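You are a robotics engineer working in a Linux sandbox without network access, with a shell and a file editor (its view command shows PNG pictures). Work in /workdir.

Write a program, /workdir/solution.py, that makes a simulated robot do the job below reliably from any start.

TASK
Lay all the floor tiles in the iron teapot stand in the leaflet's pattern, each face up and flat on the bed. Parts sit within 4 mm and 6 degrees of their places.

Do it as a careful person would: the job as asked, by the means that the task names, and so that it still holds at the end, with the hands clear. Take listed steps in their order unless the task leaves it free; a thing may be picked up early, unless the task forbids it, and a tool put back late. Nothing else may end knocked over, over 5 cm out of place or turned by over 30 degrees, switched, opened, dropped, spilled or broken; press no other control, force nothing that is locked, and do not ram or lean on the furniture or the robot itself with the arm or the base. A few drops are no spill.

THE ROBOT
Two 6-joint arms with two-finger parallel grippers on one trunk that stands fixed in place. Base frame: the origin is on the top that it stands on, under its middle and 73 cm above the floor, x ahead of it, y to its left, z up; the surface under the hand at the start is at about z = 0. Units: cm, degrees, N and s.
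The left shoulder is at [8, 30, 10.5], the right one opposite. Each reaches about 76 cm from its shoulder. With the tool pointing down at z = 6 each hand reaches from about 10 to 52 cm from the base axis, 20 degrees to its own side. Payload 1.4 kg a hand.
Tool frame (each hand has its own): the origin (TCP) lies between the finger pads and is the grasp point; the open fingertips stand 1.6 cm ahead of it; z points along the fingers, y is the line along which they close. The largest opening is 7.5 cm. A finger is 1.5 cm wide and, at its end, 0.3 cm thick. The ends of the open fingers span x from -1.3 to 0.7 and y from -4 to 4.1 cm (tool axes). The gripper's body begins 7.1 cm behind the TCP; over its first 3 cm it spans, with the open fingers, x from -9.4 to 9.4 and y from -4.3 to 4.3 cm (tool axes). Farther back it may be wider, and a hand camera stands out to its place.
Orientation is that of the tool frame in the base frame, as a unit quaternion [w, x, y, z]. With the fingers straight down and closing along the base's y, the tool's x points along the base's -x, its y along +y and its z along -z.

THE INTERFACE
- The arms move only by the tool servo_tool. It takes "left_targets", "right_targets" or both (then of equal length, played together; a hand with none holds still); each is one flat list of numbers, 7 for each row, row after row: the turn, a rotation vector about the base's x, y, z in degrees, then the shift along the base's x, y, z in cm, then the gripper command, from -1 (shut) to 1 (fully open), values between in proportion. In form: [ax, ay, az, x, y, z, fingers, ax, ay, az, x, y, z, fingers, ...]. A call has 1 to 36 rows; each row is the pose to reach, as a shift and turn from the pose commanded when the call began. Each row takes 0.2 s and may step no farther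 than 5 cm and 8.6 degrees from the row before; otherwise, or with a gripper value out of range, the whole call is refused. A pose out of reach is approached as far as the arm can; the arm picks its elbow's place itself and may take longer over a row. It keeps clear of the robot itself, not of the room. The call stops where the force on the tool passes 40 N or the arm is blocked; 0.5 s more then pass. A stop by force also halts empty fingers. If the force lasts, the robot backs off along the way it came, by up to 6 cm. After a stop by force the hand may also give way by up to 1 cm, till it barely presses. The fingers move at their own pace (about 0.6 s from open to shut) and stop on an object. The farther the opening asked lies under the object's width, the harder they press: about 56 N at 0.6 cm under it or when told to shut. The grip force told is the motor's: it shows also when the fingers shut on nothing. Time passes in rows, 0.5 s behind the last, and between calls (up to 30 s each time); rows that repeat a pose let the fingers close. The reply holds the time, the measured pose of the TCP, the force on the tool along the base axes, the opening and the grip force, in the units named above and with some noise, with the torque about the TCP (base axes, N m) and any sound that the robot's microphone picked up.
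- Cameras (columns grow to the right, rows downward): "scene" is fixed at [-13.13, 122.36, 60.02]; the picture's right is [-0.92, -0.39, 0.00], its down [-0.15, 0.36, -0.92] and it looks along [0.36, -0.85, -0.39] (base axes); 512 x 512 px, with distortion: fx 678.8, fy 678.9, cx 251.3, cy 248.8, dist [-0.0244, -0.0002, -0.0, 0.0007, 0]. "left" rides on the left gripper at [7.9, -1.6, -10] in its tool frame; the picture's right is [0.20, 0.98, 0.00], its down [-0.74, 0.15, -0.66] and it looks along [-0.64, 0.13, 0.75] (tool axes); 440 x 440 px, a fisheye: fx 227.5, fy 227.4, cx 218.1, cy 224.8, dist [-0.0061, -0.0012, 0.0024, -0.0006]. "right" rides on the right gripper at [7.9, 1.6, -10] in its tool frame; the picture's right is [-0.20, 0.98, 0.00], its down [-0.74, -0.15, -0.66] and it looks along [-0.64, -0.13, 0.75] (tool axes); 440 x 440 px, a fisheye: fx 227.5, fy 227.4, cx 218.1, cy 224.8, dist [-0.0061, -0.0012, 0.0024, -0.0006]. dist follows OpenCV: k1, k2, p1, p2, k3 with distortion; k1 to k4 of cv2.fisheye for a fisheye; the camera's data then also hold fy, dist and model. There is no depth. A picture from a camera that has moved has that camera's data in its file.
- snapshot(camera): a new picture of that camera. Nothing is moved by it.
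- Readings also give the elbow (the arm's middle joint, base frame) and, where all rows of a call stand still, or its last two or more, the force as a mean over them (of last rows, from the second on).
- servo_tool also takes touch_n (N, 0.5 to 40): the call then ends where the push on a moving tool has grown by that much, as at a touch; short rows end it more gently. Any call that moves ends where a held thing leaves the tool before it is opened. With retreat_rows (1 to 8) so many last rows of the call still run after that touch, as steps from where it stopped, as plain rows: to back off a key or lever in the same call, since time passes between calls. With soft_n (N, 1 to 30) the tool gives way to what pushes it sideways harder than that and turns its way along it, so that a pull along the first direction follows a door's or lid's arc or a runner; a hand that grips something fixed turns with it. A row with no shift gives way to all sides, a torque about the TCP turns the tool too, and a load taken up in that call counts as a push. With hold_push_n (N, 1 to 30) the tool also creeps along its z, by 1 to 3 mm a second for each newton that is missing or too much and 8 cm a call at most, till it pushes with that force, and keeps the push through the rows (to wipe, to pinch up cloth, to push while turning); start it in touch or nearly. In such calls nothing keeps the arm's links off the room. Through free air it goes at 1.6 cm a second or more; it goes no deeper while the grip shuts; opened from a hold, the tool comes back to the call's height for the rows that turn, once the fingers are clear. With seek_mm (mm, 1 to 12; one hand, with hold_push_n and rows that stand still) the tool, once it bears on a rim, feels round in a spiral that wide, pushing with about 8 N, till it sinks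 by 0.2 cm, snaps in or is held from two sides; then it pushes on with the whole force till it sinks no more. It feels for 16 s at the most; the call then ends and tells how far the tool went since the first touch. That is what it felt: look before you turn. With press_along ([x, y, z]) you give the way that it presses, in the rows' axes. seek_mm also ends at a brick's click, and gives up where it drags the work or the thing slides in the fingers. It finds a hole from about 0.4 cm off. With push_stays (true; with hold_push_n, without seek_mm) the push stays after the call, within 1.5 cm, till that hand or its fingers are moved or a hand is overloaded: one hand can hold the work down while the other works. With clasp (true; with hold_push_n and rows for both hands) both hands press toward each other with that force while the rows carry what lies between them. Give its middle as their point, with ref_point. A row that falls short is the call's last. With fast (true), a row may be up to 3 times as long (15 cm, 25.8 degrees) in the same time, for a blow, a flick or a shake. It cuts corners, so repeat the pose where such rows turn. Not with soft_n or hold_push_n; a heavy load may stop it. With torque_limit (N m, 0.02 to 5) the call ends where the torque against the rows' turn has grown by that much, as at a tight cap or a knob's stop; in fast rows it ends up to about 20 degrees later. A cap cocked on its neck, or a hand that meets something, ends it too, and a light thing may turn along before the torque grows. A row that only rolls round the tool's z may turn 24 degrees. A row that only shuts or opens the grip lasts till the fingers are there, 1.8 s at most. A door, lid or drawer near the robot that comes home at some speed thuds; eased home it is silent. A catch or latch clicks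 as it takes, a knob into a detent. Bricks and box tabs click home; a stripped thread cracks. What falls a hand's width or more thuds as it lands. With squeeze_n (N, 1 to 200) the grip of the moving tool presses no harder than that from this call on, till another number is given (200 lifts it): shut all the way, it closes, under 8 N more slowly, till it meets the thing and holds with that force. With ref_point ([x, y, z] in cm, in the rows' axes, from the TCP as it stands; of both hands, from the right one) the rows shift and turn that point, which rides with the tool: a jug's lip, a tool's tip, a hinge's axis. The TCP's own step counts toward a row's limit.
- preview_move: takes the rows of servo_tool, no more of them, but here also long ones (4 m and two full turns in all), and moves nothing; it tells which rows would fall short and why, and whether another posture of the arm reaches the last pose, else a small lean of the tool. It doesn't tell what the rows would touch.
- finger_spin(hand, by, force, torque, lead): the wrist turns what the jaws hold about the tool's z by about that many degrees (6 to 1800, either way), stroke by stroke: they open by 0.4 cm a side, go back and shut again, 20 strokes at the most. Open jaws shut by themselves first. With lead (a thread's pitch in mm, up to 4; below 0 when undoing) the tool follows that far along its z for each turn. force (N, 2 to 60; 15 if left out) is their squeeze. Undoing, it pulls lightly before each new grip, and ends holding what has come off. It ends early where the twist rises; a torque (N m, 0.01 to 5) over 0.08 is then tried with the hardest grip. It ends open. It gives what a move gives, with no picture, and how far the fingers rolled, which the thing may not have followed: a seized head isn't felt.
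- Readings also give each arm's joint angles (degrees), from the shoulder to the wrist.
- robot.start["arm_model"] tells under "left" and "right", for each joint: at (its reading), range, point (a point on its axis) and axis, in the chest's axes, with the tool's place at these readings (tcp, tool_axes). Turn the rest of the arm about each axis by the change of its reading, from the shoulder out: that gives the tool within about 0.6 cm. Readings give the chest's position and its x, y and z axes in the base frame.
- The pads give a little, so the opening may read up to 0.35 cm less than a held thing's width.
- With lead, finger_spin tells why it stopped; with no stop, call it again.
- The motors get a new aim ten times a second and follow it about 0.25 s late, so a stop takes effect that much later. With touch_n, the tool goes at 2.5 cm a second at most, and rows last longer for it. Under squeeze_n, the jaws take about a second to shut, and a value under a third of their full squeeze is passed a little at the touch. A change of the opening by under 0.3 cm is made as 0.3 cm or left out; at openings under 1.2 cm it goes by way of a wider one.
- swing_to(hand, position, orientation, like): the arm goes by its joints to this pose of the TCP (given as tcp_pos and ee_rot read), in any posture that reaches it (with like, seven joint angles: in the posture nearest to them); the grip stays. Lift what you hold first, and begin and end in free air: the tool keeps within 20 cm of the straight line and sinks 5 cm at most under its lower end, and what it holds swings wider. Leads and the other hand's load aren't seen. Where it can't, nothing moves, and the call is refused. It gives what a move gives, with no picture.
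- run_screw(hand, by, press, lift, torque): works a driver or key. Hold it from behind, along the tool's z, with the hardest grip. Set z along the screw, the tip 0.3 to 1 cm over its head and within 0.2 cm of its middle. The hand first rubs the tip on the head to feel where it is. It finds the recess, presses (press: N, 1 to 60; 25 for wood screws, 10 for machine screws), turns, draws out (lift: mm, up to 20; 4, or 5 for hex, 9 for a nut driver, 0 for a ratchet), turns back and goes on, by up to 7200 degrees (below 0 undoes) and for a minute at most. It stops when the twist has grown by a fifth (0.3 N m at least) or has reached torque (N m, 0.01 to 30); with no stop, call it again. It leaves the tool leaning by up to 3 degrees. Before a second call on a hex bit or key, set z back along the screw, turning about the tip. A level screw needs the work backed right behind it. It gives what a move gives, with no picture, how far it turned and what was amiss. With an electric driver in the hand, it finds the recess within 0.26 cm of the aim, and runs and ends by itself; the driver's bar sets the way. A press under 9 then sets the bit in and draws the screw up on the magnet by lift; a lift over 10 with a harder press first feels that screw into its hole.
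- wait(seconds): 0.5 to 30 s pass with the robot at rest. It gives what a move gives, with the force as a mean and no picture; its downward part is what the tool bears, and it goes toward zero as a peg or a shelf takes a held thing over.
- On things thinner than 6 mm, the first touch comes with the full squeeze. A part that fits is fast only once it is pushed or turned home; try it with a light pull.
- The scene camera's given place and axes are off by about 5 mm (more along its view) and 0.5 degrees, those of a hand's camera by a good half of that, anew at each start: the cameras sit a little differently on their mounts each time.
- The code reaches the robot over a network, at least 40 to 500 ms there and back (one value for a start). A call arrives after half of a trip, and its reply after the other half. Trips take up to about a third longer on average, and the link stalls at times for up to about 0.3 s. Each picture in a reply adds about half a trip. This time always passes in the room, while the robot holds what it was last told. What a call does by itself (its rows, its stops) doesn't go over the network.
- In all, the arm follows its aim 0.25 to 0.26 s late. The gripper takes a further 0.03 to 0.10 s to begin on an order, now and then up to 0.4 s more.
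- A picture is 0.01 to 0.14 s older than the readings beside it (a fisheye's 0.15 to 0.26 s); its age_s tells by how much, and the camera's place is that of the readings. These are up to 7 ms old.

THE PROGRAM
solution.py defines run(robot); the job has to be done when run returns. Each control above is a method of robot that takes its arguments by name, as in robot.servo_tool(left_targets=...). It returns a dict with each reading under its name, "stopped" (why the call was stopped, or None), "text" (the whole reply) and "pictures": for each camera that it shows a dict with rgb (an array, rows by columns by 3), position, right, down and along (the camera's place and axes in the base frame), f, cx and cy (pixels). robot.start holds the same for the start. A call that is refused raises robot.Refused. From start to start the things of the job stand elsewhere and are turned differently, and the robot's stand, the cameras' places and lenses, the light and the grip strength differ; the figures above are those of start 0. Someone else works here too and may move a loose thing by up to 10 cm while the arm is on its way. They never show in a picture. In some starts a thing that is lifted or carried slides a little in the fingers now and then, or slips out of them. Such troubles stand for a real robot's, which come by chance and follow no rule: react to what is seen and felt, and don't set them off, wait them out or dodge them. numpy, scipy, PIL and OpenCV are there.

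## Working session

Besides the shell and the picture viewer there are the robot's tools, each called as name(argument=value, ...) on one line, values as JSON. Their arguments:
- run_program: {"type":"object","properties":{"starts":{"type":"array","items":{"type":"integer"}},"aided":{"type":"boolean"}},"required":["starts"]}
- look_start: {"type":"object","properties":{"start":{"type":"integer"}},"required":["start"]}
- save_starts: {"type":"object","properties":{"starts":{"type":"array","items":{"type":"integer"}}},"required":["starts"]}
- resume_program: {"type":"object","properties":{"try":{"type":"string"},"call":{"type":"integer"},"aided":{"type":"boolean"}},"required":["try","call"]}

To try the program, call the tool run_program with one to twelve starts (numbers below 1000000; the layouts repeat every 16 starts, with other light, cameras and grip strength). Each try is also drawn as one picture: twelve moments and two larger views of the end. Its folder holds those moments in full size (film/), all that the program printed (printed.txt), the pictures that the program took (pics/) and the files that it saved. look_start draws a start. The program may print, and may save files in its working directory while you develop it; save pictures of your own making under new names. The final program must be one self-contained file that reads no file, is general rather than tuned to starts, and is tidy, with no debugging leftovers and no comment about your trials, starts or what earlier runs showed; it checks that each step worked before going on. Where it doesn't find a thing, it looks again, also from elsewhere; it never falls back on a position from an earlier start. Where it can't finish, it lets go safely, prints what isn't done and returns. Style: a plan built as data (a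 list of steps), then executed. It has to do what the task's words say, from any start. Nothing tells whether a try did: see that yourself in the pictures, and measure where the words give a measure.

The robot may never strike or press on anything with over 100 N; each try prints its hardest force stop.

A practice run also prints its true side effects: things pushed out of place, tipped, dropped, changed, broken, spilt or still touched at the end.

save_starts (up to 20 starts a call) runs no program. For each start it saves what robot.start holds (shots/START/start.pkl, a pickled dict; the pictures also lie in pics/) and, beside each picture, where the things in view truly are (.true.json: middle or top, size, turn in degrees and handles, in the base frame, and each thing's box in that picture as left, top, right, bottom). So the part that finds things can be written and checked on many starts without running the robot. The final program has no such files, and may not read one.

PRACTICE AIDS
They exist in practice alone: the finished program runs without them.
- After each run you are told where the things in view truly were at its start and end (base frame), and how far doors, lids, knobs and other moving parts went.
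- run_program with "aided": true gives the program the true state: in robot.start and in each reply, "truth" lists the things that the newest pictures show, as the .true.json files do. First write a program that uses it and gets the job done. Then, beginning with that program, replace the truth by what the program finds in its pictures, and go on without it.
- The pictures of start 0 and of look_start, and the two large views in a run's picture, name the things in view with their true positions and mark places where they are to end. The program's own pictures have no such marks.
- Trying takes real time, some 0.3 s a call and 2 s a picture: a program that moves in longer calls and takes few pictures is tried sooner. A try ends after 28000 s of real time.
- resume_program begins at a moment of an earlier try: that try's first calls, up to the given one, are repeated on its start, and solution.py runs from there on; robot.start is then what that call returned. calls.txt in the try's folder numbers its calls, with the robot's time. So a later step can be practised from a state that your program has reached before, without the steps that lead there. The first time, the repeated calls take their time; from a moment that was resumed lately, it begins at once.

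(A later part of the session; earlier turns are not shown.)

View /workdir/v/a.png

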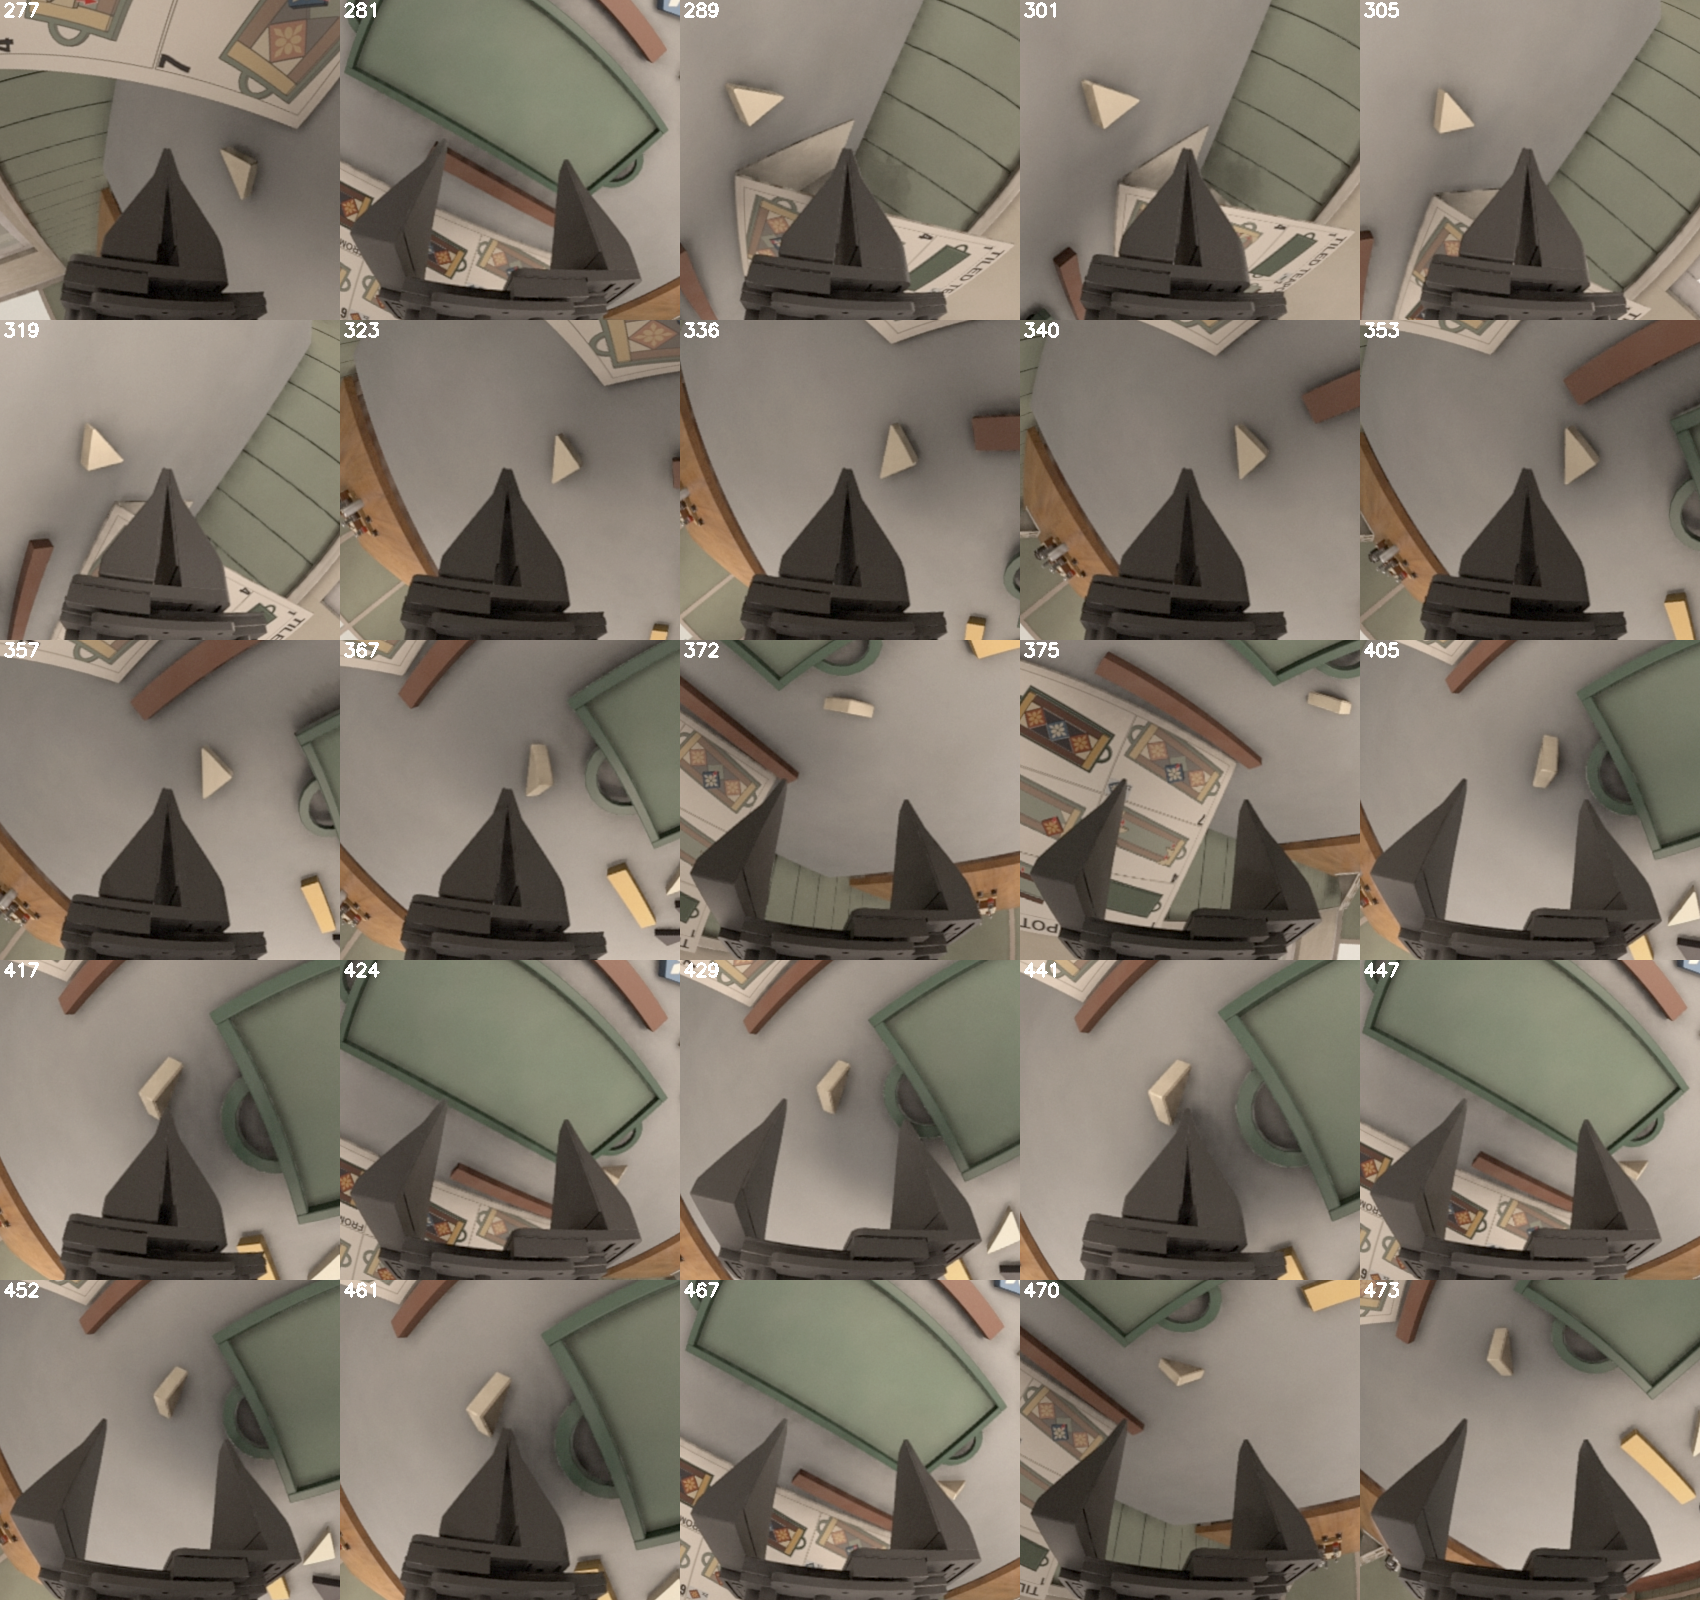

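```bash
cd /workdir && cat src/55_fallen.py src/50_world.py
```

```text
# ------------------------------------------------------------------------------------ fallen tiles

VIEW_SPREAD = np.diag(doubts(0.04, 0.04, 0.2, 0.2) ** 2)
LEAST_MERIT = 0.72


class Seeker:
    """Makes out a tile that may lie at any height and slant, in pictures from several sides."""

    def __init__(self, world, tile, views):
        self.world, self.tile, self.kind, self.views = world, tile, tile.kind, views
        alike = [other for other in world.tiles
                 if other is not tile and self.kind.colour in (BEIGE, other.kind.colour)]
        self.clues = []  # for each picture: where it has the tile's colour, edges and a clear view
        for view in views:
            change = norm(np.dstack(np.gradient(blur(view.rgb, 0.8), axis=(0, 1))), axis=2)
            colour = view.coloured(self.kind) * (0.6 + 0.4 * world.unexplained(view, alike))
            layers = np.dstack([colour, change / (change + 8), view.clear])
            self.clues.append(np.float32(layers * view.clear[..., None]))

    def likeness(self, points, clues):
        """How well the points fall on the tile's colour and on edges, in the pictures that show them."""
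        sums = sum(sample(clue, view.pixels(points), cv2.INTER_LINEAR) for view, clue in zip(self.views, clues))
        return sums[..., :2].mean(-2) / (sums[..., 2:].mean(-2) + 0.5)

    def scores(self, frames, clues):
        top, border = (points @ frames[:, :3, :3].transpose(0, 2, 1) + frames[:, None, :3, 3]
                       for points in (self.kind.top[::3], self.kind.border))
        return self.likeness(top, clues)[:, 0] * (0.2 + self.likeness(border, clues)[:, 1])

    def guesses(self, point):
        """Poses round a point that suit the pictures: drawn at random, then bettered step by step."""
        kind, random = self.kind, np.random.default_rng(0)
        spots = random.uniform([-11, -11, 0], [11, 11, BED + THICK], (30000, 3)) + point * [1, 1, 0]
        odds = self.likeness(spots[:, None] + kind.height * Z, self.clues)[:, 0] ** 6 + 1e-9
        frames = np.array([level(x, y, random.uniform(0, kind.period), z)
                           for x, y, z in random.choice(spots, 3000, p=odds / odds.sum(dtype=float))])
        slants = np.minimum(1 / np.ptp(kind.outline, axis=0)[::-1], 0.36 / kind.height)
        play = np.r_[1, 1, 1, slants, 1 / kind.radius]
        for step, count in zip(np.geomspace(0.6, 0.1, 8), np.geomspace(60, 8, 8).astype(int)):
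            clues = [blur(clue, 5 * step) for clue in self.clues]
            frames = frames[np.argsort(-self.scores(frames, clues))[:count]]
            changes = np.array([ORIGIN, *map(twist, random.normal(0, step * play, (1500 // count, 6)))])
            frames = np.array([frame @ changes[self.scores(frame @ changes, clues).argmax()] for frame in frames])
        return [(frame, np.diag((0.2 * play) ** 2)) for frame in frames]

    def refine(self, frame, spread):
        """Fits the tile to one picture after the other: its mean support, pose and spread."""
        world, kind, supports = self.world, self.kind, []
        for view, clue in zip(self.views, self.clues):
            blockers = world.blockers(view, self.tile, frame)
            if view.shows(apply(inv(view.camera) @ frame, kind.top)).mean() < 0.4:
                continue
            seen = view.fit(kind.edges, inv(view.camera) @ frame, spread + VIEW_SPREAD, blockers, kind.inset)
            if seen:
                top = apply(seen.pose, kind.top)
                right = view.shows(top, blockers) & (sample(clue, view.lens.project(top))[:, 0] > 0)
                supports.append(seen.support * min(1, 1.25 * right.sum() / (view.shows(top).sum() + 1)))
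                if supports[-1] > 0.5:
                    frame, spread = view.camera @ seen.pose, inv(inv(spread) + 0.1 * seen.curvature)
            else:
                supports.append(0)
        return sum(supports) / max(len(supports), len(self.views) / 2), frame, spread

    def levelled(self, frame):
        """The pose in which the tile would rest level there, on the table or on the bed."""
        inside = outside(faces(placed(STAND_INSIDE, self.world.pose(self.world.stand))), frame[:2, 3]) < 0
        return level(*flatten(frame @ shift(self.kind.height * Z)), BED * inside)

    def rests(self, frame):
        return self.kind.lies_flat(frame, self.levelled(frame)[2, 3])

    def merit(self, support, frame):
        """What speaks for a pose: more where it is level, nothing where it is sunk in something."""
        corners = apply(frame, self.kind.corners)
        core = np.vstack([(corners + corners.mean(0)) / 2, corners.mean(0)])
        taken = any(outside(other.kind.solid @ inv(self.world.pose(other)), core).min() < -0.15
                    for other in self.world.tiles if other is not self.tile)
        sunk = core[:, 2].min() < -0.15 or frame[2, 3] < -0.45
        return 0 if taken or sunk else support + 0.06 * self.rests(frame)

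    def best_pose(self, point, *expected):
        """The merit and the pose that the pictures bear out best."""
        def ranked(guesses):
            fits = [self.refine(*self.refine(*guess)[1:]) for guess in guesses]
            return sorted(((self.merit(support, frame), frame) for support, frame, _ in fits), key=itemgetter(0))
        fits = ranked(self.guesses(point))
        expected += tuple(self.levelled(frame) for _, frame in fits[-3:])
        return max(fits + ranked((frame, np.diag((2 * SET_DOWN) ** 2)) for frame in expected), key=itemgetter(0))

    def unlike_back(self, frame, side):
        """How far the warmth of one face of a tile on its edge is from that of a tile's back."""
        kind, warmths, weights = self.kind, [(self.kind.tone[1] + BACK_TONE[1]) / 2], [0.002]
        spots = np.vstack([kind.top * [0.8, 0, up] for up in (0.35, 0.55, 0.75)]) + side * THICK / 2 * Y
        for view in self.views:
            seen = inv(view.camera) @ frame
            shown = view.shows(apply(seen, spots), self.world.blockers(view, self.tile, frame))
            warmths += [*sample(view.tone, view.lens.project(apply(seen, spots)))[:, 1]]
            weights += [*shown * max(0, -side * seen[:3, 1] @ unit(seen[:3, 3])) ** 2 / len(spots)]
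        return abs(np.average(warmths, weights=weights) - BACK_TONE[1])

    def enter(self, frame):
        """Adds the tile to what is known: as laid if it has fallen into a free place."""
        world, tile, flat = self.world, self.tile, self.levelled(frame)
        world.put(tile, frame, ASKEW)
        if self.rests(frame):
            in_place = any(is_near(flat, world.goal(tile, slot.pose), 1.5, 60 / self.kind.radius)
                           for slot in PATTERN if slot.kind is self.kind and not world.tile_in(slot))
            world.put(tile, flat, SET_DOWN, world.stand if in_place else None)
        if self.kind.height > THICK:
            tile.back = min((1, -1), key=lambda side: self.unlike_back(frame, side))
        tile.trust, tile.nearest = 3, CLOSE_UP
        world.things.append(tile)

    def check_flat(self):
        """Makes sure that a laid tile doesn't ride on the rim or on a neighbour."""
        expected = self.world.pose(self.tile)
        merit, frame = self.best_pose(expected[:3, 3], expected)
        if merit > LEAST_MERIT and apply(frame, self.kind.corners)[:, 2].max() > BED + THICK + 0.4:
            self.world.put(self.tile, frame, ASKEW)
            raise Trouble(f"a {self.kind.name} doesn't lie flat")


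def seek(world, kind, views, point):
    """Looks for a missing tile round a point, whichever way up it lies."""
    seekers = [Seeker(world, world.new_thing(way), views) for way in (kind, *kind.overturned())]
    merit, frame, seeker = max(((*seeker.best_pose(point), seeker) for seeker in seekers), key=itemgetter(0))
    if merit > LEAST_MERIT:
        seeker.enter(frame)


# ------------------------------------------------------------------------------------ the world

def doubts(across, up, tilt, yaw):
    """Standard deviations of a pose, given in cm and degrees."""
    return np.array([across, across, up, tilt * DEG, tilt * DEG, yaw * DEG])


# An arm's errors: camera mount, base, and each joint's offset, sag, backlash and passing wobble.
WOBBLE = np.array([0.07, 0.06, 0.06, 0.1, 0.1, 0.15]) * DEG
ARM_USUAL = np.r_[np.zeros(18), 0, 0.4, 0.1, 1.0, 0.5, 0, 0.1, 0.05, 0.03, 0.06, 0.09, 0.19,
                  np.zeros(6)] * DEG
ARM_DOUBT = np.r_[doubts(0.35, 0.6, 0.4, 0.4), doubts(0.15, 0.4, 0.7, 0.1),
                  np.array([1, 1, 1.2, 2.5, 2.5, 4]) * DEG, np.full(6, 0.5 * DEG), np.full(6, 0.04 * DEG), WOBBLE]
MODEL_DOUBT = doubts(0.01, 0.02, 0.15, 0.05)
LYING, SET_DOWN, ASKEW = doubts(5.0, 0.005, 0.02, 40), doubts(0.15, 0.01, 0.05, 2), doubts(0.1, 0.1, 2, 1.5)
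# How far a thing may have moved since it was last seen, and how much better it has to fit for that.
MOVES = [(0.0, 0.0), (0.15, 0.06), (0.4, 0.12), (0.9, 0.2)]
IN_FINGERS = np.array([1, 0.1, 1, 0.15, 0.4, 0.1])
CLOSE_UP = 28  # a picture from as near as this overrules what was known


@dataclass(eq=False)
class Thing:
    """A tile or the stand. Its pose is kept relative to what bears it: table, stand or arm."""
    kind: Kind
    part: np.ndarray
    bearer: object = None
    anchor: np.ndarray = None
    trust: int = 0
    seen_in: View = None
    support: float = 0.0
    nearest: float = np.inf
    back: int = 0  # which way along its y the back of a tile on its edge faces
    failures: Counter = field(default_factory=Counter)  # of each grip and arm, where it lies now


class World:
    """What is known of the things and of the arms' errors, kept in one Kalman filter."""

    def __init__(self, robot, arms):
        self.robot, self.arms = robot, arms
        self.lenses = {arm: Lens(robot.start["pictures"][arm.name]) for arm in arms}
        self.parts = {arm: np.arange(36) + 36 * n for n, arm in enumerate(arms)}
        self.last_joints = {arm: arm.joints for arm in arms}
        self.start_afresh()

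    def start_afresh(self):
        self.state, self.spread = np.tile(ARM_USUAL, 2), np.diag(np.tile(ARM_DOUBT, 2) ** 2)
        self.things, self.leaflet, self.belief, self.counted = [], None, 1.0, False
        self.lost_at = {}  # where a tile of each missing kind was last known to be

    @property
    def stand(self):
        stands = [thing for thing in self.things if thing.kind is STAND]
        return max(stands, key=lambda thing: thing.trust, default=None)

    @property
    def tiles(self):
        return [thing for thing in self.things if thing.kind is not STAND]

    @property
    def laid(self):
        return [tile for tile in self.tiles if isinstance(tile.bearer, Thing)]

    @property
    def fallen(self):
        """The loose tiles that don't lie face up on the table, the highest first."""
        tiles = sorted(self.loose(), key=lambda tile: -self.pose(tile)[2, 3])
        return [tile for tile in tiles
                if tile.kind not in TILES or not tile.kind.lies_flat(self.pose(tile), 0)]

    def held(self, arm):
        return next((tile for tile in self.tiles if tile.bearer is arm), None)

    def loose(self, kind=None):
        return [tile for tile in self.tiles
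                if not tile.bearer and tile.trust > 1 and kind in (None, tile.kind)]

    def missing(self):
        return NEEDED - Counter(tile.kind.proper for tile in self.tiles if tile.trust > 1)

    def is_doubtful(self, tile):
        surplus = sum(other.kind is tile.kind for other in self.tiles) > NEEDED[tile.kind]
        return tile in self.things and (tile.trust < 3 or (surplus and not tile.bearer))

    def goal(self, tile, place):
        """The pose of a tile at a place in the stand."""
        return tile.kind.turned_like(self.pose(self.stand) @ place, self.pose(tile))

    def tile_in(self, slot):
        return next((tile for tile in self.laid if tile.kind is slot.kind
                     and apart(self.pose(tile), self.goal(tile, slot.pose)) < 1.8), None)

    def lies_right(self, slot, distance, degrees):
        tile = self.tile_in(slot)
        return tile and is_near(self.pose(tile), self.goal(tile, slot.pose), distance, degrees)

    def links(self, arm, q, drive=0.0, change=0.0):
        """The true frames of an arm's links when its motors read q."""
        _, base, offset, sag, backlash, wobble = (self.state + change)[self.parts[arm]].reshape(6, 6)
        true = q + offset + sag * loads(q) - backlash * drive + wobble
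        return shift(arm.base) @ twist(base) @ shift(-arm.base) @ arm.links(true)

    def hand(self, arm, q=None, drive=0.0, change=0.0):
        """The true pose of a hand: as it stands, or at the joint angles q."""
        if q is None:
            q, drive = arm.joints, arm.drive()
        return self.links(arm, q, drive, change)[-1]

    def mount(self, arm, change=0.0):
        return arm.mount @ twist((self.state + change)[self.parts[arm][:6]])

    def camera(self, view, change=0.0):
        return self.hand(view.arm, view.joints, view.drive, change) @ self.mount(view.arm, change)

    def pose(self, thing, change=0.0):
        local = thing.anchor @ twist((self.state + change)[thing.part])
        if isinstance(thing.bearer, Arm):
            return self.hand(thing.bearer, change=change) @ local
        return self.pose(thing.bearer, change) @ local if thing.bearer else local

    def put(self, thing, frame, doubt, bearer=None):
        """Starts afresh with a thing's pose."""
        self.state[thing.part] = self.spread[thing.part] = self.spread[:, thing.part] = 0
        thing.bearer, thing.anchor = bearer, ORIGIN
        thing.anchor = inv(self.pose(thing)) @ frame
        self.loosen(thing, doubt)

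    def unlay(self, tile):
        """Counts a tile in the stand as loose again."""
        self.put(tile, self.pose(tile), SET_DOWN)

    def loosen(self, thing, doubt):
        self.spread[thing.part, thing.part] += doubt ** 2

    def stir(self):
        """Allows for the stand and the laid tiles having been touched."""
        self.loosen(self.stand, doubts(0.02, 0, 0, 0.07))
        for tile in self.laid:
            self.loosen(tile, doubts(0.06, 0, 0, 3 / tile.kind.radius))

    def forget(self, thing):
        self.things = [other for other in self.things if other is not thing]
        if self.counted and thing.kind.proper in self.missing():
            self.lost_at.setdefault(thing.kind.proper, np.r_[self.pose(thing)[:2, 3], THICK])

    def new_thing(self, kind):
        taken = {thing.part[0] for thing in self.things}
        first = next(n for n in range(72, len(self.state) + 6, 6) if n not in taken)
        if first == len(self.state):
            self.state, self.spread = np.pad(self.state, (0, 6)), np.pad(self.spread, (0, 6))
        return Thing(kind, first + np.arange(6))

    def rates(self, predict, parts, frame):
        """How a predicted pose, seen from the frame, changes with the filter's numbers."""
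        index, rates = np.unique(np.concatenate(parts)), np.zeros((6, len(self.state)))
< truncated lines 289-320 >
...er.kind.radius + 4):
                solids = RIM_SOLIDS if other.kind is STAND else [other.kind.solid]
                margin = 0.2 if other.bearer is view.arm else -0.02
                found += [(inv(view.camera) @ frame, solid, margin) for solid in solids]
        return found

    def sight(self, view, thing, start=None):
        """Tries to make out a thing in a picture, where it is thought to be or at start."""
        def predict(change):
            return inv(self.camera(view, change)) @ self.pose(thing, change)
        kind, blockers, predicted = thing.kind, self.blockers(view, thing), predict(0.0)
        parts = [self.parts[view.arm], thing.part, getattr(thing.bearer, "part", thing.part)]
        rates = self.rates(predict, parts, predicted if start is None else start)
        spread, distance, found = self.spread_of(rates), norm(predicted[:3, 3]), []
        if start is not None:
            guess = view.narrowed(kind.edges, start, spread + np.diag(LYING ** 2))
            guess, moves = guess + np.diag(doubts(0.04 * kind.outline.max(), 0, 0, 2) ** 2), MOVES[:1]
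        elif thing.bearer or view.doubt(kind.edges, predicted, spread) < max(5, 150 / distance):
            guess, moves = spread, MOVES if self.counted and distance < CLOSE_UP else MOVES[:1]
            if kind is STAND and self.laid:  # the tiles' edges could be taken for the rim's
                moves = moves[:1]
        else:
            return False
        play = IN_FINGERS if thing.bearer is view.arm else doubts(1, 0, 0, 45 / kind.radius)
        for move, handicap in moves:
            more = rates[:, thing.part] * (move * play) ** 2 @ rates[:, thing.part].T
            seen = view.fit(kind.edges, predicted if start is None else start, guess + more, blockers,
                            kind.inset, faintest=1 if thing.bearer or kind is STAND else 4)
            lesson = seen and self.weigh(seen, predicted, spread + more)
            if lesson:
                found.append((seen.support - handicap, move, seen, lesson))
                if seen.support > 0.9:
                    break
        if not found:
            return False
        _, move, seen, lesson = max(found, key=itemgetter(0))
        if move:
            needed = 0.85
        elif start is not None:
            needed = 0.72 if thing.trust else 0.8
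        else:
            needed = self.support_needed(view, thing, seen)
        if seen.support < needed or not self.looks_like(view, thing, seen, blockers):
            return False
        self.loosen(thing, move * play)
        self.update(rates, *lesson)
        thing.seen_in, thing.trust, view.camera = view, thing.trust + 1, self.camera(view)
        thing.support, thing.nearest = seen.support, min(thing.nearest, distance)
        return True

    def support_needed(self, view, thing, seen):
        """The share of a thing's edges that has to show where they were expected."""
        if thing.kind is STAND or thing in self.laid + self.fallen:
            return min(0.6 + 0.04 * seen.doubt, 0.72)
        in_shade = apart(self.mount(view.arm) @ seen.pose, ORIGIN) < 1.5 and view.opening < 5.3
        return 0.45 if thing.bearer else 0.56 + 0.02 * thing.kind.radius if in_shade else 0.85

    def looks_like(self, view, thing, seen, blockers):
        """Whether what lies within the fitted edges has the thing's colour."""
        kind, top = thing.kind, apply(seen.pose, thing.kind.top)
        pixels = view.lens.project(top[view.shows(top, blockers)])
        ends = apply(seen.pose, np.array([-X, X]) * (kind.outline.max() - 0.3) + THICK * Z)
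        pale = view.shows(ends, blockers) & (sample(view.tone, view.lens.project(ends))[:, 1] < 0.1)
        if not pixels.size or (kind in BORDERS and isinstance(thing.bearer, Thing) and pale.any()):
            return False
        unclear = norm(seen.pose[:3, 3]) < 17 or np.median(sample(view.rgb, pixels).max(1)) > 248
        if kind is STAND or (thing.trust and unclear):  # in the hand's shade, or overexposed
            return True
        tone = sample(view.tone, pixels).mean(0)
        misses = {other: norm((tone - other.tone) * [1, 1.3, 3]) for other in (kind, STAND, *TILES)}
        if not thing.trust:
            right = view.coloured(kind) if self.counted else np.uint8(view.colours == kind.colour)
            if sample(right, pixels).mean() < 0.65:
                return False
        return misses[kind] < min(misses.values()) + 0.12

    def picture(self, arm):
        return View(arm, self.lenses[arm], self.robot.snapshot(camera=arm.name)["pictures"][arm.name]["rgb"])

    def look(self, arm):
        view = self.picture(arm)
        self.study(view)
        return view

    def learn(self, views):
        """Learns the arms' errors and the things' places from the first pictures."""
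        self.start_afresh()
        for view in views[1::3]:
            self.find_fingers(view)
        self.belief = 0.05
        for arm in self.arms:
            self.calibrate([view for view in views if view.arm is arm])
        for view in views:
            self.study(view)
        if not self.stand:
            raise Trouble("the stand isn't to be seen")
        self.find_leaflet(views)
        self.belief, self.things = 1.0, [self.stand]
        for view in views:
            self.study(view)

    def calibrate(self, views):
        """Studies an arm's pictures in several orders, as a false find at the outset misleads."""
        before, outcomes = (self.state, self.spread), []
        for first in (2, 3, 5, 9):
            self.state, self.spread, self.things = *map(np.copy, before), []
            for view in views[first:] + views[:first] + views[first:first + 1]:
                self.study(view)
            sightings = sum(thing.trust for thing in self.things if thing.trust > 2)
            outcomes.append((sightings, self.state, self.spread))
        _, self.state, self.spread = max(outcomes, key=itemgetter(0))
        self.things = []

    def study(self, view):
        """Updates the known things from a picture, adds new ones and forgets those that are gone."""
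        arm, wobble = view.arm, self.parts[view.arm][-6:]
        kept = 0.9 * np.exp(-norm(view.joints - self.last_joints[arm]) / (25 * DEG))
        self.last_joints[arm] = view.joints
        self.state[wobble] *= kept
        self.spread[wobble] *= kept
        self.spread[:, wobble] *= kept
        self.spread[wobble, wobble] += (1 - kept ** 2) * WOBBLE ** 2
        view.place(self.camera(view), self.mount(arm), self.leaflet)
        for thing in sorted(self.things, key=lambda thing: (
                thing.bearer is not arm, thing.kind is not STAND, apart(self.pose(thing), view.camera))):
            if self.top_colours(view, thing).size > 0.15 * len(thing.kind.top):
                self.sight(view, thing)
        self.discover(view)
        for thing in self.things:
            if thing.seen_in is not view and not thing.bearer:
                colours, whole = self.top_colours(view, thing), len(thing.kind.top)
                if thing.kind is not STAND and (colours == TABLE).sum() > 0.7 * whole:
                    close = apart(self.pose(thing), view.camera) < CLOSE_UP
                    thing.trust = 0 if close else thing.trust - 1
                thing.trust -= thing.trust < 3 and len(colours) == whole
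                if thing.trust <= 0:
                    self.forget(thing)

    def top_colours(self, view, thing):
        """The colours that a picture shows where a thing's top should be in sight."""
        top = apply(inv(view.camera) @ self.pose(thing), thing.kind.top)
        shown = view.shows(top)
        if shown.any():
            shown = view.shows(top, self.blockers(view, thing) if thing.kind is not STAND else ())
        return sample(view.colours, view.lens.project(top))[shown]

    def shows_tile(self, view, tile):
        """Whether a picture shows a tile's edges, or at least its colour, where it is thought to lie."""
        colours = self.top_colours(view, tile)
        if tile.kind not in TILES:
            return tile in self.things
        return tile.seen_in is view or (colours == tile.kind.colour).sum() > 0.95 * max(colours.size, 20)

    def unexplained(self, view, tiles):
        """The part of a picture that shows none of these tiles."""
        rest = view.clear.copy()
        for tile, z in product(tiles, np.linspace(-THICK, 0, 4)):
            border = view.pixels(apply(self.pose(tile), tile.kind.border + z * Z))
            cv2.fillPoly(rest, [np.rint(border).astype(np.int32)], 0)
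        return cv2.erode(rest, np.ones((3, 3)))

    def discover(self, view):
        """Looks for a thing on the table in each patch of colour that no known thing explains."""
        for kind in (STAND, *TILES):
            if not self.wants(view, kind):
                continue
            rest = self.unexplained(view, [tile for tile in self.tiles
                                           if tile.seen_in is view or tile.bearer is view.arm])
            for patch in view.patches(kind, rest, 0.1 if kind is STAND else 0.35):
                fringe = ndimage.maximum_filter(patch, 13) & ~patch & (view.clear > 0)
                if (view.colours[fringe] == TABLE).sum() > 0.2 * fringe.sum():
                    others = (view.colours != TABLE) * 1.3 - 1 if kind is STAND else -1
                    self.adopt(view, kind, view.match(kind, np.where(patch, 1, others) * rest))

    def shows_stand(self, view):
        return self.stand and (self.stand.seen_in is view or sum(tile.seen_in is view for tile in self.laid) > 1)

    def wants(self, view, kind):
        """Whether a thing of this kind may be somewhere in a picture where none is known."""
        if kind is STAND:
            return not self.shows_stand(view)
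        return not self.counted or kind in self.missing() or any(
            tile.kind is kind and not tile.bearer and tile.seen_in is not view
            and apart(self.pose(tile), view.camera) < 1.5 * CLOSE_UP
            and self.top_colours(view, tile).size for tile in self.tiles)

    def adopt(self, view, kind, frame):
        """Takes a find for a known thing that lies near it, or else for a new one."""
        start = inv(view.camera) @ frame
        rings = apply(start, np.array([kind.ring, kind.ring + kind.height * Z]))
        around = sample(view.colours, view.lens.project(rings))[:, view.shows(rings[0])]
        bare = (around == TABLE).any(0)
        if (bare.sum() < max(0.35 * len(kind.ring), 0.55 * len(bare))
                or self.on_handle(frame) or self.off_limits(frame, view)):
            return
        for thing in sorted(self.things, key=lambda thing: apart(self.pose(thing), frame)):
            if thing.kind is kind and thing.seen_in is not view and apart(self.pose(thing), frame) < 6:
                if self.sight(view, thing, inv(view.camera) @ kind.turned_like(frame, self.pose(thing))):
                    return
        rivals = [other for other in self.things if not other.bearer
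                  and gap(self.outline(other), placed(kind.outline, frame)) < -0.6]
        if any(other.seen_in is view or norm(start[:3, 3]) > max(other.nearest, CLOSE_UP)
               or (other.kind is STAND and other.trust > 2) for other in rivals if kind is not STAND):
            return
        if any(other.seen_in is view and other.kind is STAND for other in rivals):
            return
        thing = self.new_thing(kind)
        known = next((other for other in rivals if other.kind is kind), None)
        self.put(thing, kind.turned_like(frame, self.pose(known)) if known else frame, LYING)
        before, self.things = self.things, [other for other in self.things if other not in rivals]
        if not self.sight(view, thing, inv(view.camera) @ self.pose(thing)):
            self.things = before
        elif known:  # it has been moved, along with what it bears
            known.part, known.anchor, known.seen_in = thing.part, thing.anchor, view
            known.nearest = thing.nearest
            self.things.append(known)
        else:
            self.things.append(thing)

    def on_handle(self, frame):
        if not self.stand or self.stand.trust < 2:
            return False
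        point = (inv(self.pose(self.stand)) @ frame)[:2, 3]
        return abs(point[0]) > 12 and outside(faces(HANDLES), point) < 0

    def off_limits(self, frame, view):
        """Whether what shows at a place is part of the robot or the leaflet."""
        return (any(outside(faces(foot), frame[:2, 3]) < 0.8 for foot in FEET)
                or self.is_hidden(frame[:3, 3] + THICK * Z, view.camera))

    def is_hidden(self, point, camera):
        leaflet = [] if self.leaflet is None else [faces(apply(self.leaflet, LEAFLET))]
        return any(hides(solid, camera[:3, 3], point[None], 1.5)[0] for solid in (POLE_SOLID, *leaflet))

    def find_leaflet(self, views):
        """Finds the leaflet, behind the stand, by its white paper and its nine pictures."""
        spots = np.array(list(product(np.arange(-23, 24, 2.0), np.arange(-0.09, 0.88, 0.06))))
        paper = ((abs(spots[:, 0]) < 21) & (spots[:, 1] > 0)
                 & (abs(spots[:, None] - LEAFLET_PICTURES) > [5.5, 0.085]).any(2).all(1))
        points = np.c_[spots[:, 0], 15.3 * spots[:, 1], 26.5 * spots[:, 1], np.ones(len(spots))]
        best = self.pose(self.stand)
        best = best @ level(0, 0, np.pi * (best[:2, 1] @ best[:2, 3] < 0)) @ shift(22 * Y)
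        for view in views:
            view.camera = self.camera(view)
        views = sorted(views, key=lambda view: -view.shows(points @ (inv(view.camera) @ best)[:3].T).sum())
        for steps in np.array([[2.4, 2.2, 6 * DEG], [0.3, 0.4, 1 * DEG]]):
            frames = np.array([best @ level(*steps * n)
                               for n in product(range(-9, 10), range(-6, 7), range(-5, 6))])
            cloud, scores = points @ frames[:, :3].transpose(0, 2, 1), 0
            for view in views[:5]:
                white = blur(view.clear * (2.0 * (view.colours == LIGHT) - 1), steps[0] + 1)
                scores += sample(white, view.pixels(cloud)) @ (paper - paper.mean()) / len(paper)
            best = frames[scores.argmax()]
        self.leaflet = best if scores.max() > 0.2 else None

    def outline(self, thing):
        return placed(thing.kind.outline, self.pose(thing))

    def find_fingers(self, view):
        """Learns where the camera sits on the hand from the outline of the open fingers."""
        view.clear = view.lens.clear
        predicted = inv(self.mount(view.arm))
        rates = self.rates(lambda change: inv(self.mount(view.arm, change)),
                           [self.parts[view.arm][:6]], predicted)
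        seen = view.fit(FINGER_EDGES, predicted, self.spread_of(rates))
        lesson = seen and seen.support > 0.7 and self.weigh(seen, predicted, self.spread_of(rates))
        if lesson:
            self.update(rates, *lesson)
```

```bash
cd /workdir && for s in runs/042_start*; do echo "== $s $(tail -1 $s/calls.txt)"; [ $s != runs/042_start306 ] && cat $s/printed.txt; done; cat dev_run.py dev_gather.py dev_log.py mkres.py
```

```text
== runs/042_start304 902 2077.0 s servo_tool
lay the short border at (-11.9, 0): the right arm stopped: stopped in row 5 (right hand): the held thing left the tool; the commanded pose is now the measured one
lay the short border at (-11.9, 0): the right arm stopped: stopped in row 5 (right hand): the held thing left the tool; the commanded pose is now the measured one
== runs/042_start305 1069 2561.8 s servo_tool
== runs/042_start306 1990 4515.5 s servo_tool
== runs/042_start307 1089 2757.5 s servo_tool
fetch the far tiles: a large triangle isn't to be seen where it lay
== runs/042_start309 894 1932.5 s servo_tool
lay the large triangle at (3.6, -1.82): the fingers missed a large triangle
lay the large triangle at (3.6, -1.82): a large triangle isn't to be seen where it lay
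== runs/042_start311 922 1949.0 s servo_tool
== runs/042_start312 830 1830.2 s servo_tool
fetch the far tiles: the fingers missed a large triangle
== runs/042_start313 933 2112.4 s servo_tool
lay the small triangle at (-9.885, -2.685): the left hand can't come down to a small triangle
== runs/042_start316 980 2154.3 s servo_tool
lay the long border at (0, -4.7): the right hand doesn't get to its place
== runs/042_start317 910 2112.1 s servo_tool
lay the short border at (-11.9, 0): the right arm stopped: stopped in row 7 (right hand): the held thing left the tool; the commanded pose is now the measured one
== runs/042_start318 1077 2628.2 s servo_tool
fetch the far tiles: the fingers missed a small triangle
== runs/042_start319 1111 2935.8 s servo_tool
lay the long border at (0, -4.7): it doesn't go in
lay the large triangle at (3.6, 1.82): it doesn't go in
lay the large triangle at (-3.6, 1.82): a large triangle doesn't lie as it was last seen
import traceback,sys
np.set_printoptions(precision=2,suppress=True,linewidth=200)
def six(T): return untwist(T)/[1,1,1,DEG,DEG,DEG]
TRACE=[]; SAID=[]
_print=print
def note(*a): TRACE.append(f'{ROBOT.n:4d} '+' '.join(str(x) for x in a))
def print(*a):
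    note('!!',*a); SAID.append(1)
    if len(SAID)<3 or 'Not done' in a[0]: _print(ROBOT.n,' '.join(map(str,a))[:110])
    if sys.exc_info()[1] and not isinstance(sys.exc_info()[1],Trouble): note('TB',traceback.format_exc())
def _desc(w,t): return f'{t.kind.name} {flatten(w.pose(t))/[1,1,DEG]}'
def _err(w,t,F=None):
    S=inv(w.pose(w.stand))@(w.pose(t) if F is None else F); s=min([s for s in PATTERN if s.kind is t.kind.proper],key=lambda s:apart(s.pose,S))
    return np.r_[(S-s.aim)[:3,3],tilt_of(S)/DEG,wrap(flatten(inv(s.pose)@S)[2],t.kind.period)/DEG]
def _hook(cls,name,before=None,after=None):
    f=getattr(cls,name)
    def g(s,*a,**k):
        if before: note(name,before(s,*a))
        r=f(s,*a,**k)
        if after: note('  '+name,after(s,r,*a))
        return r
    setattr(cls,name,g)
_hook(Worker,'take',lambda s,t,g:f'{_desc(s.world,t)} {g.arm.name} {g.degrees} {g.tilt}',lambda s,r,t,g:f'{six(g.pose()@inv(s.hand_for(t,np.eye(4))))} open {g.arm.opening}')
_hook(Worker,'push',lambda s,p:f'{_desc(s.world,p.thing)} {p.arm.name} tilt {tilt_of(p.start)/DEG:.0f} {p.stroke}')
_hook(Worker,'set_aside',lambda s,c:flatten(c.goal)/[1,1,DEG])
_hook(Worker,'confirm',lambda s,t:_desc(s.world,t),lambda s,r,t:_desc(s.world,t) if t in s.world.things else 'GONE')
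_hook(Worker,'check_hold',None,lambda s,r,t:f'{_err(s.world,t)} slip {s.world.state[t.part]/[1,1,1,DEG,DEG,DEG]}')
_hook(Worker,'let_go',None,lambda s,r,t,b=None:f'{_err(s.world,t) if b else ""}')
_in=lambda s,q: _err(s.world,s.world.tile_in(q)) if s.world.tile_in(q) else None
_hook(Worker,'set_right',lambda s,q:f'{q.kind.name} {_in(s,q)}',lambda s,r,q:_in(s,q))
_hook(Worker,'nudge',None,lambda s,r,p:f'True {p.stroke}')
_hook(Worker,'drag',None,lambda s,r,p:f'True {p.stroke}')
_hook(Worker,'rescue',lambda s,t:_desc(s.world,t))
_hook(Worker,'search_near',lambda s,p:p)
_hook(Seeker,'best_pose',None,lambda s,r,p,*a:f'{s.kind.name} merit {r[0]:.2f} {flatten(r[1])/[1,1,DEG]} z {r[1][2,3]:.2f} tilt {tilt_of(r[1])/DEG:.0f}'+' check'*len(a))
_hook(Seeker,'enter',None,lambda s,r,F:f'{_desc(s.world,s.tile)} z {F[2,3]:.1f} tilt {tilt_of(F)/DEG:.0f}'+(f' back {s.tile.back} {s.unlike_back(F,1):.3f} {s.unlike_back(F,-1):.3f}' if s.tile.back else ''))
_hook(Chooser,'leaning',None,lambda s,r,t,h:None if r is None else f'{r[:3,3]} q {s.mover.reach(t.bearer,r)/DEG}')
_hook(Chooser,'meeting',None,lambda s,r,t,h:f'{r[:3,3]} '+' '.join(str(s.mover.reach(a,r@h[a])//DEG) for a in h))
_hook(Worker,'hand_over',None,lambda s,r,t:t.bearer.opening)
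def _held(m,a): return [f'{_err(m.world,t)} lag {(a.commanded()-a.joints)/DEG}' for t in m.world.tiles if t.bearer is a]
for _n in ('slide','sink','unload'): _hook(Mover,_n,None,lambda s,r,a,*b:_held(s,a))
_hook(Worker,'hover',None,lambda s,r,t,g,h:f'goal {_err(s.world,t,g())}')
_hook(Worker,'inspect',None,lambda s,r:' '.join('%.1f,%.1f,%.1f'%tuple(_in(s,q)[[0,1,4]]*[10,10,1]) for q in PATTERN))
_hook(World,'learn',None,lambda s,r,v:f'{len(s.things)} leaflet {s.leaflet is not None} '+'; '.join(_desc(s,t)+str(t.trust) for t in s.things))
_run=run
def run(robot):
    global ROBOT
    ROBOT=Logged(robot)
    try: _run(ROBOT)
    finally:
        _print('real',round(time.time()-ROBOT.t0),'cpu',round(time.process_time())); open('trace.txt','w').write('\n'.join(TRACE)+'\n'); ROBOT.save()
_hook(Mover,'shove',lambda s,a,st:f'{_desc(s.world,s.world.stand)} {st} from {s.world.hand(a)[:3,3]}'); _hook(Worker,'find_stand',None,lambda s,r:_desc(s.world,s.world.stand))
del PLAN[2:]
import pickle, time, copy
CAP=6500
class Logged:
    def __init__(s,r): s.r=r; s.start=r.start; s.Refused=r.Refused; s.log=[('start',{},r.start,None)]; s.n=0; s.t0=time.time()
    def __getattr__(s,name):
        def f(**kw):
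            s.n+=1
            if s.n>2600 or time.time()-s.t0>CAP: raise SystemExit('too long')
            try: rep=getattr(s.r,name)(**kw)
            except s.Refused as e: s.log.append((name,kw,{'text':'REFUSED '+str(e)},None)); raise
            s.log.append((name,kw,rep,None)); s.last=rep; return rep
        return f
    def save(s):
        for name,x in (('log',s.log),('looks',LOOKS)):
            b=pickle.dumps(x)
            for i in range(0,len(b),30000000): open(f'{name}.{i//30000000:02d}.part','wb').write(b[i:i+30000000])
LOOKS={}
_look=World.look
def _logged_look(w,arm):
    ref=lambda b: b.name if isinstance(b,Arm) else w.things.index(b) if b in w.things else None
    LOOKS[w.robot.n+1]=dict(state=w.state.copy(),spread=w.spread.copy(),leaflet=w.leaflet,arm=arm.name,last=[w.last_joints[a] for a in w.arms],
        arms=[(a.joints,a.aim,a.opening,a.grip) for a in w.arms],things=[(t.kind.name,t.part,ref(t.bearer),t.anchor,t.trust,t.nearest) for t in w.things])
    return _look(w,arm)
World.look=_logged_look
# mkres.py RUN n : dev_state.py holding the world before look n (resume at call n-1)
from t6 import *
import base64,zlib
run=sys.argv[1].replace('/','_start'); n=int(sys.argv[2]); L,K=data(run)
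L[0][2]['pictures'].pop('scene',0)
b=base64.b64encode(zlib.compress(pickle.dumps((L[0][2],K[n])))).decode()
open('dev_state.py','w').write(f'''
import base64,zlib
START0,STATE=pickle.loads(zlib.decompress(base64.b64decode("{b}")))
def restored(robot):
    KINDS={{k.name:k for k in (STAND,*TILES)}}
    now=robot.start; robot.start=START0; d=STATE; k=Worker(robot); w=k.world
    w.state,w.spread,w.leaflet=d['state'].copy(),d['spread'].copy(),d['leaflet']
    for a,s,l in zip(w.arms,d['arms'],d['last']): a.joints,a.aim,a.opening,a.grip=s; w.last_joints[a]=l; a.read(now)
    w.things=[Thing(KINDS[t[0]],t[1],None,t[3],t[4],None,t[5]) for t in d['things']]
    A={{a.name:a for a in w.arms}}
    for t,s in zip(w.things,d['things']): t.bearer=A[s[2]] if s[2] in A else None if s[2] is None else w.things[s[2]]
    k.choose.note_table(); w.counted=True
    return k
''')
```

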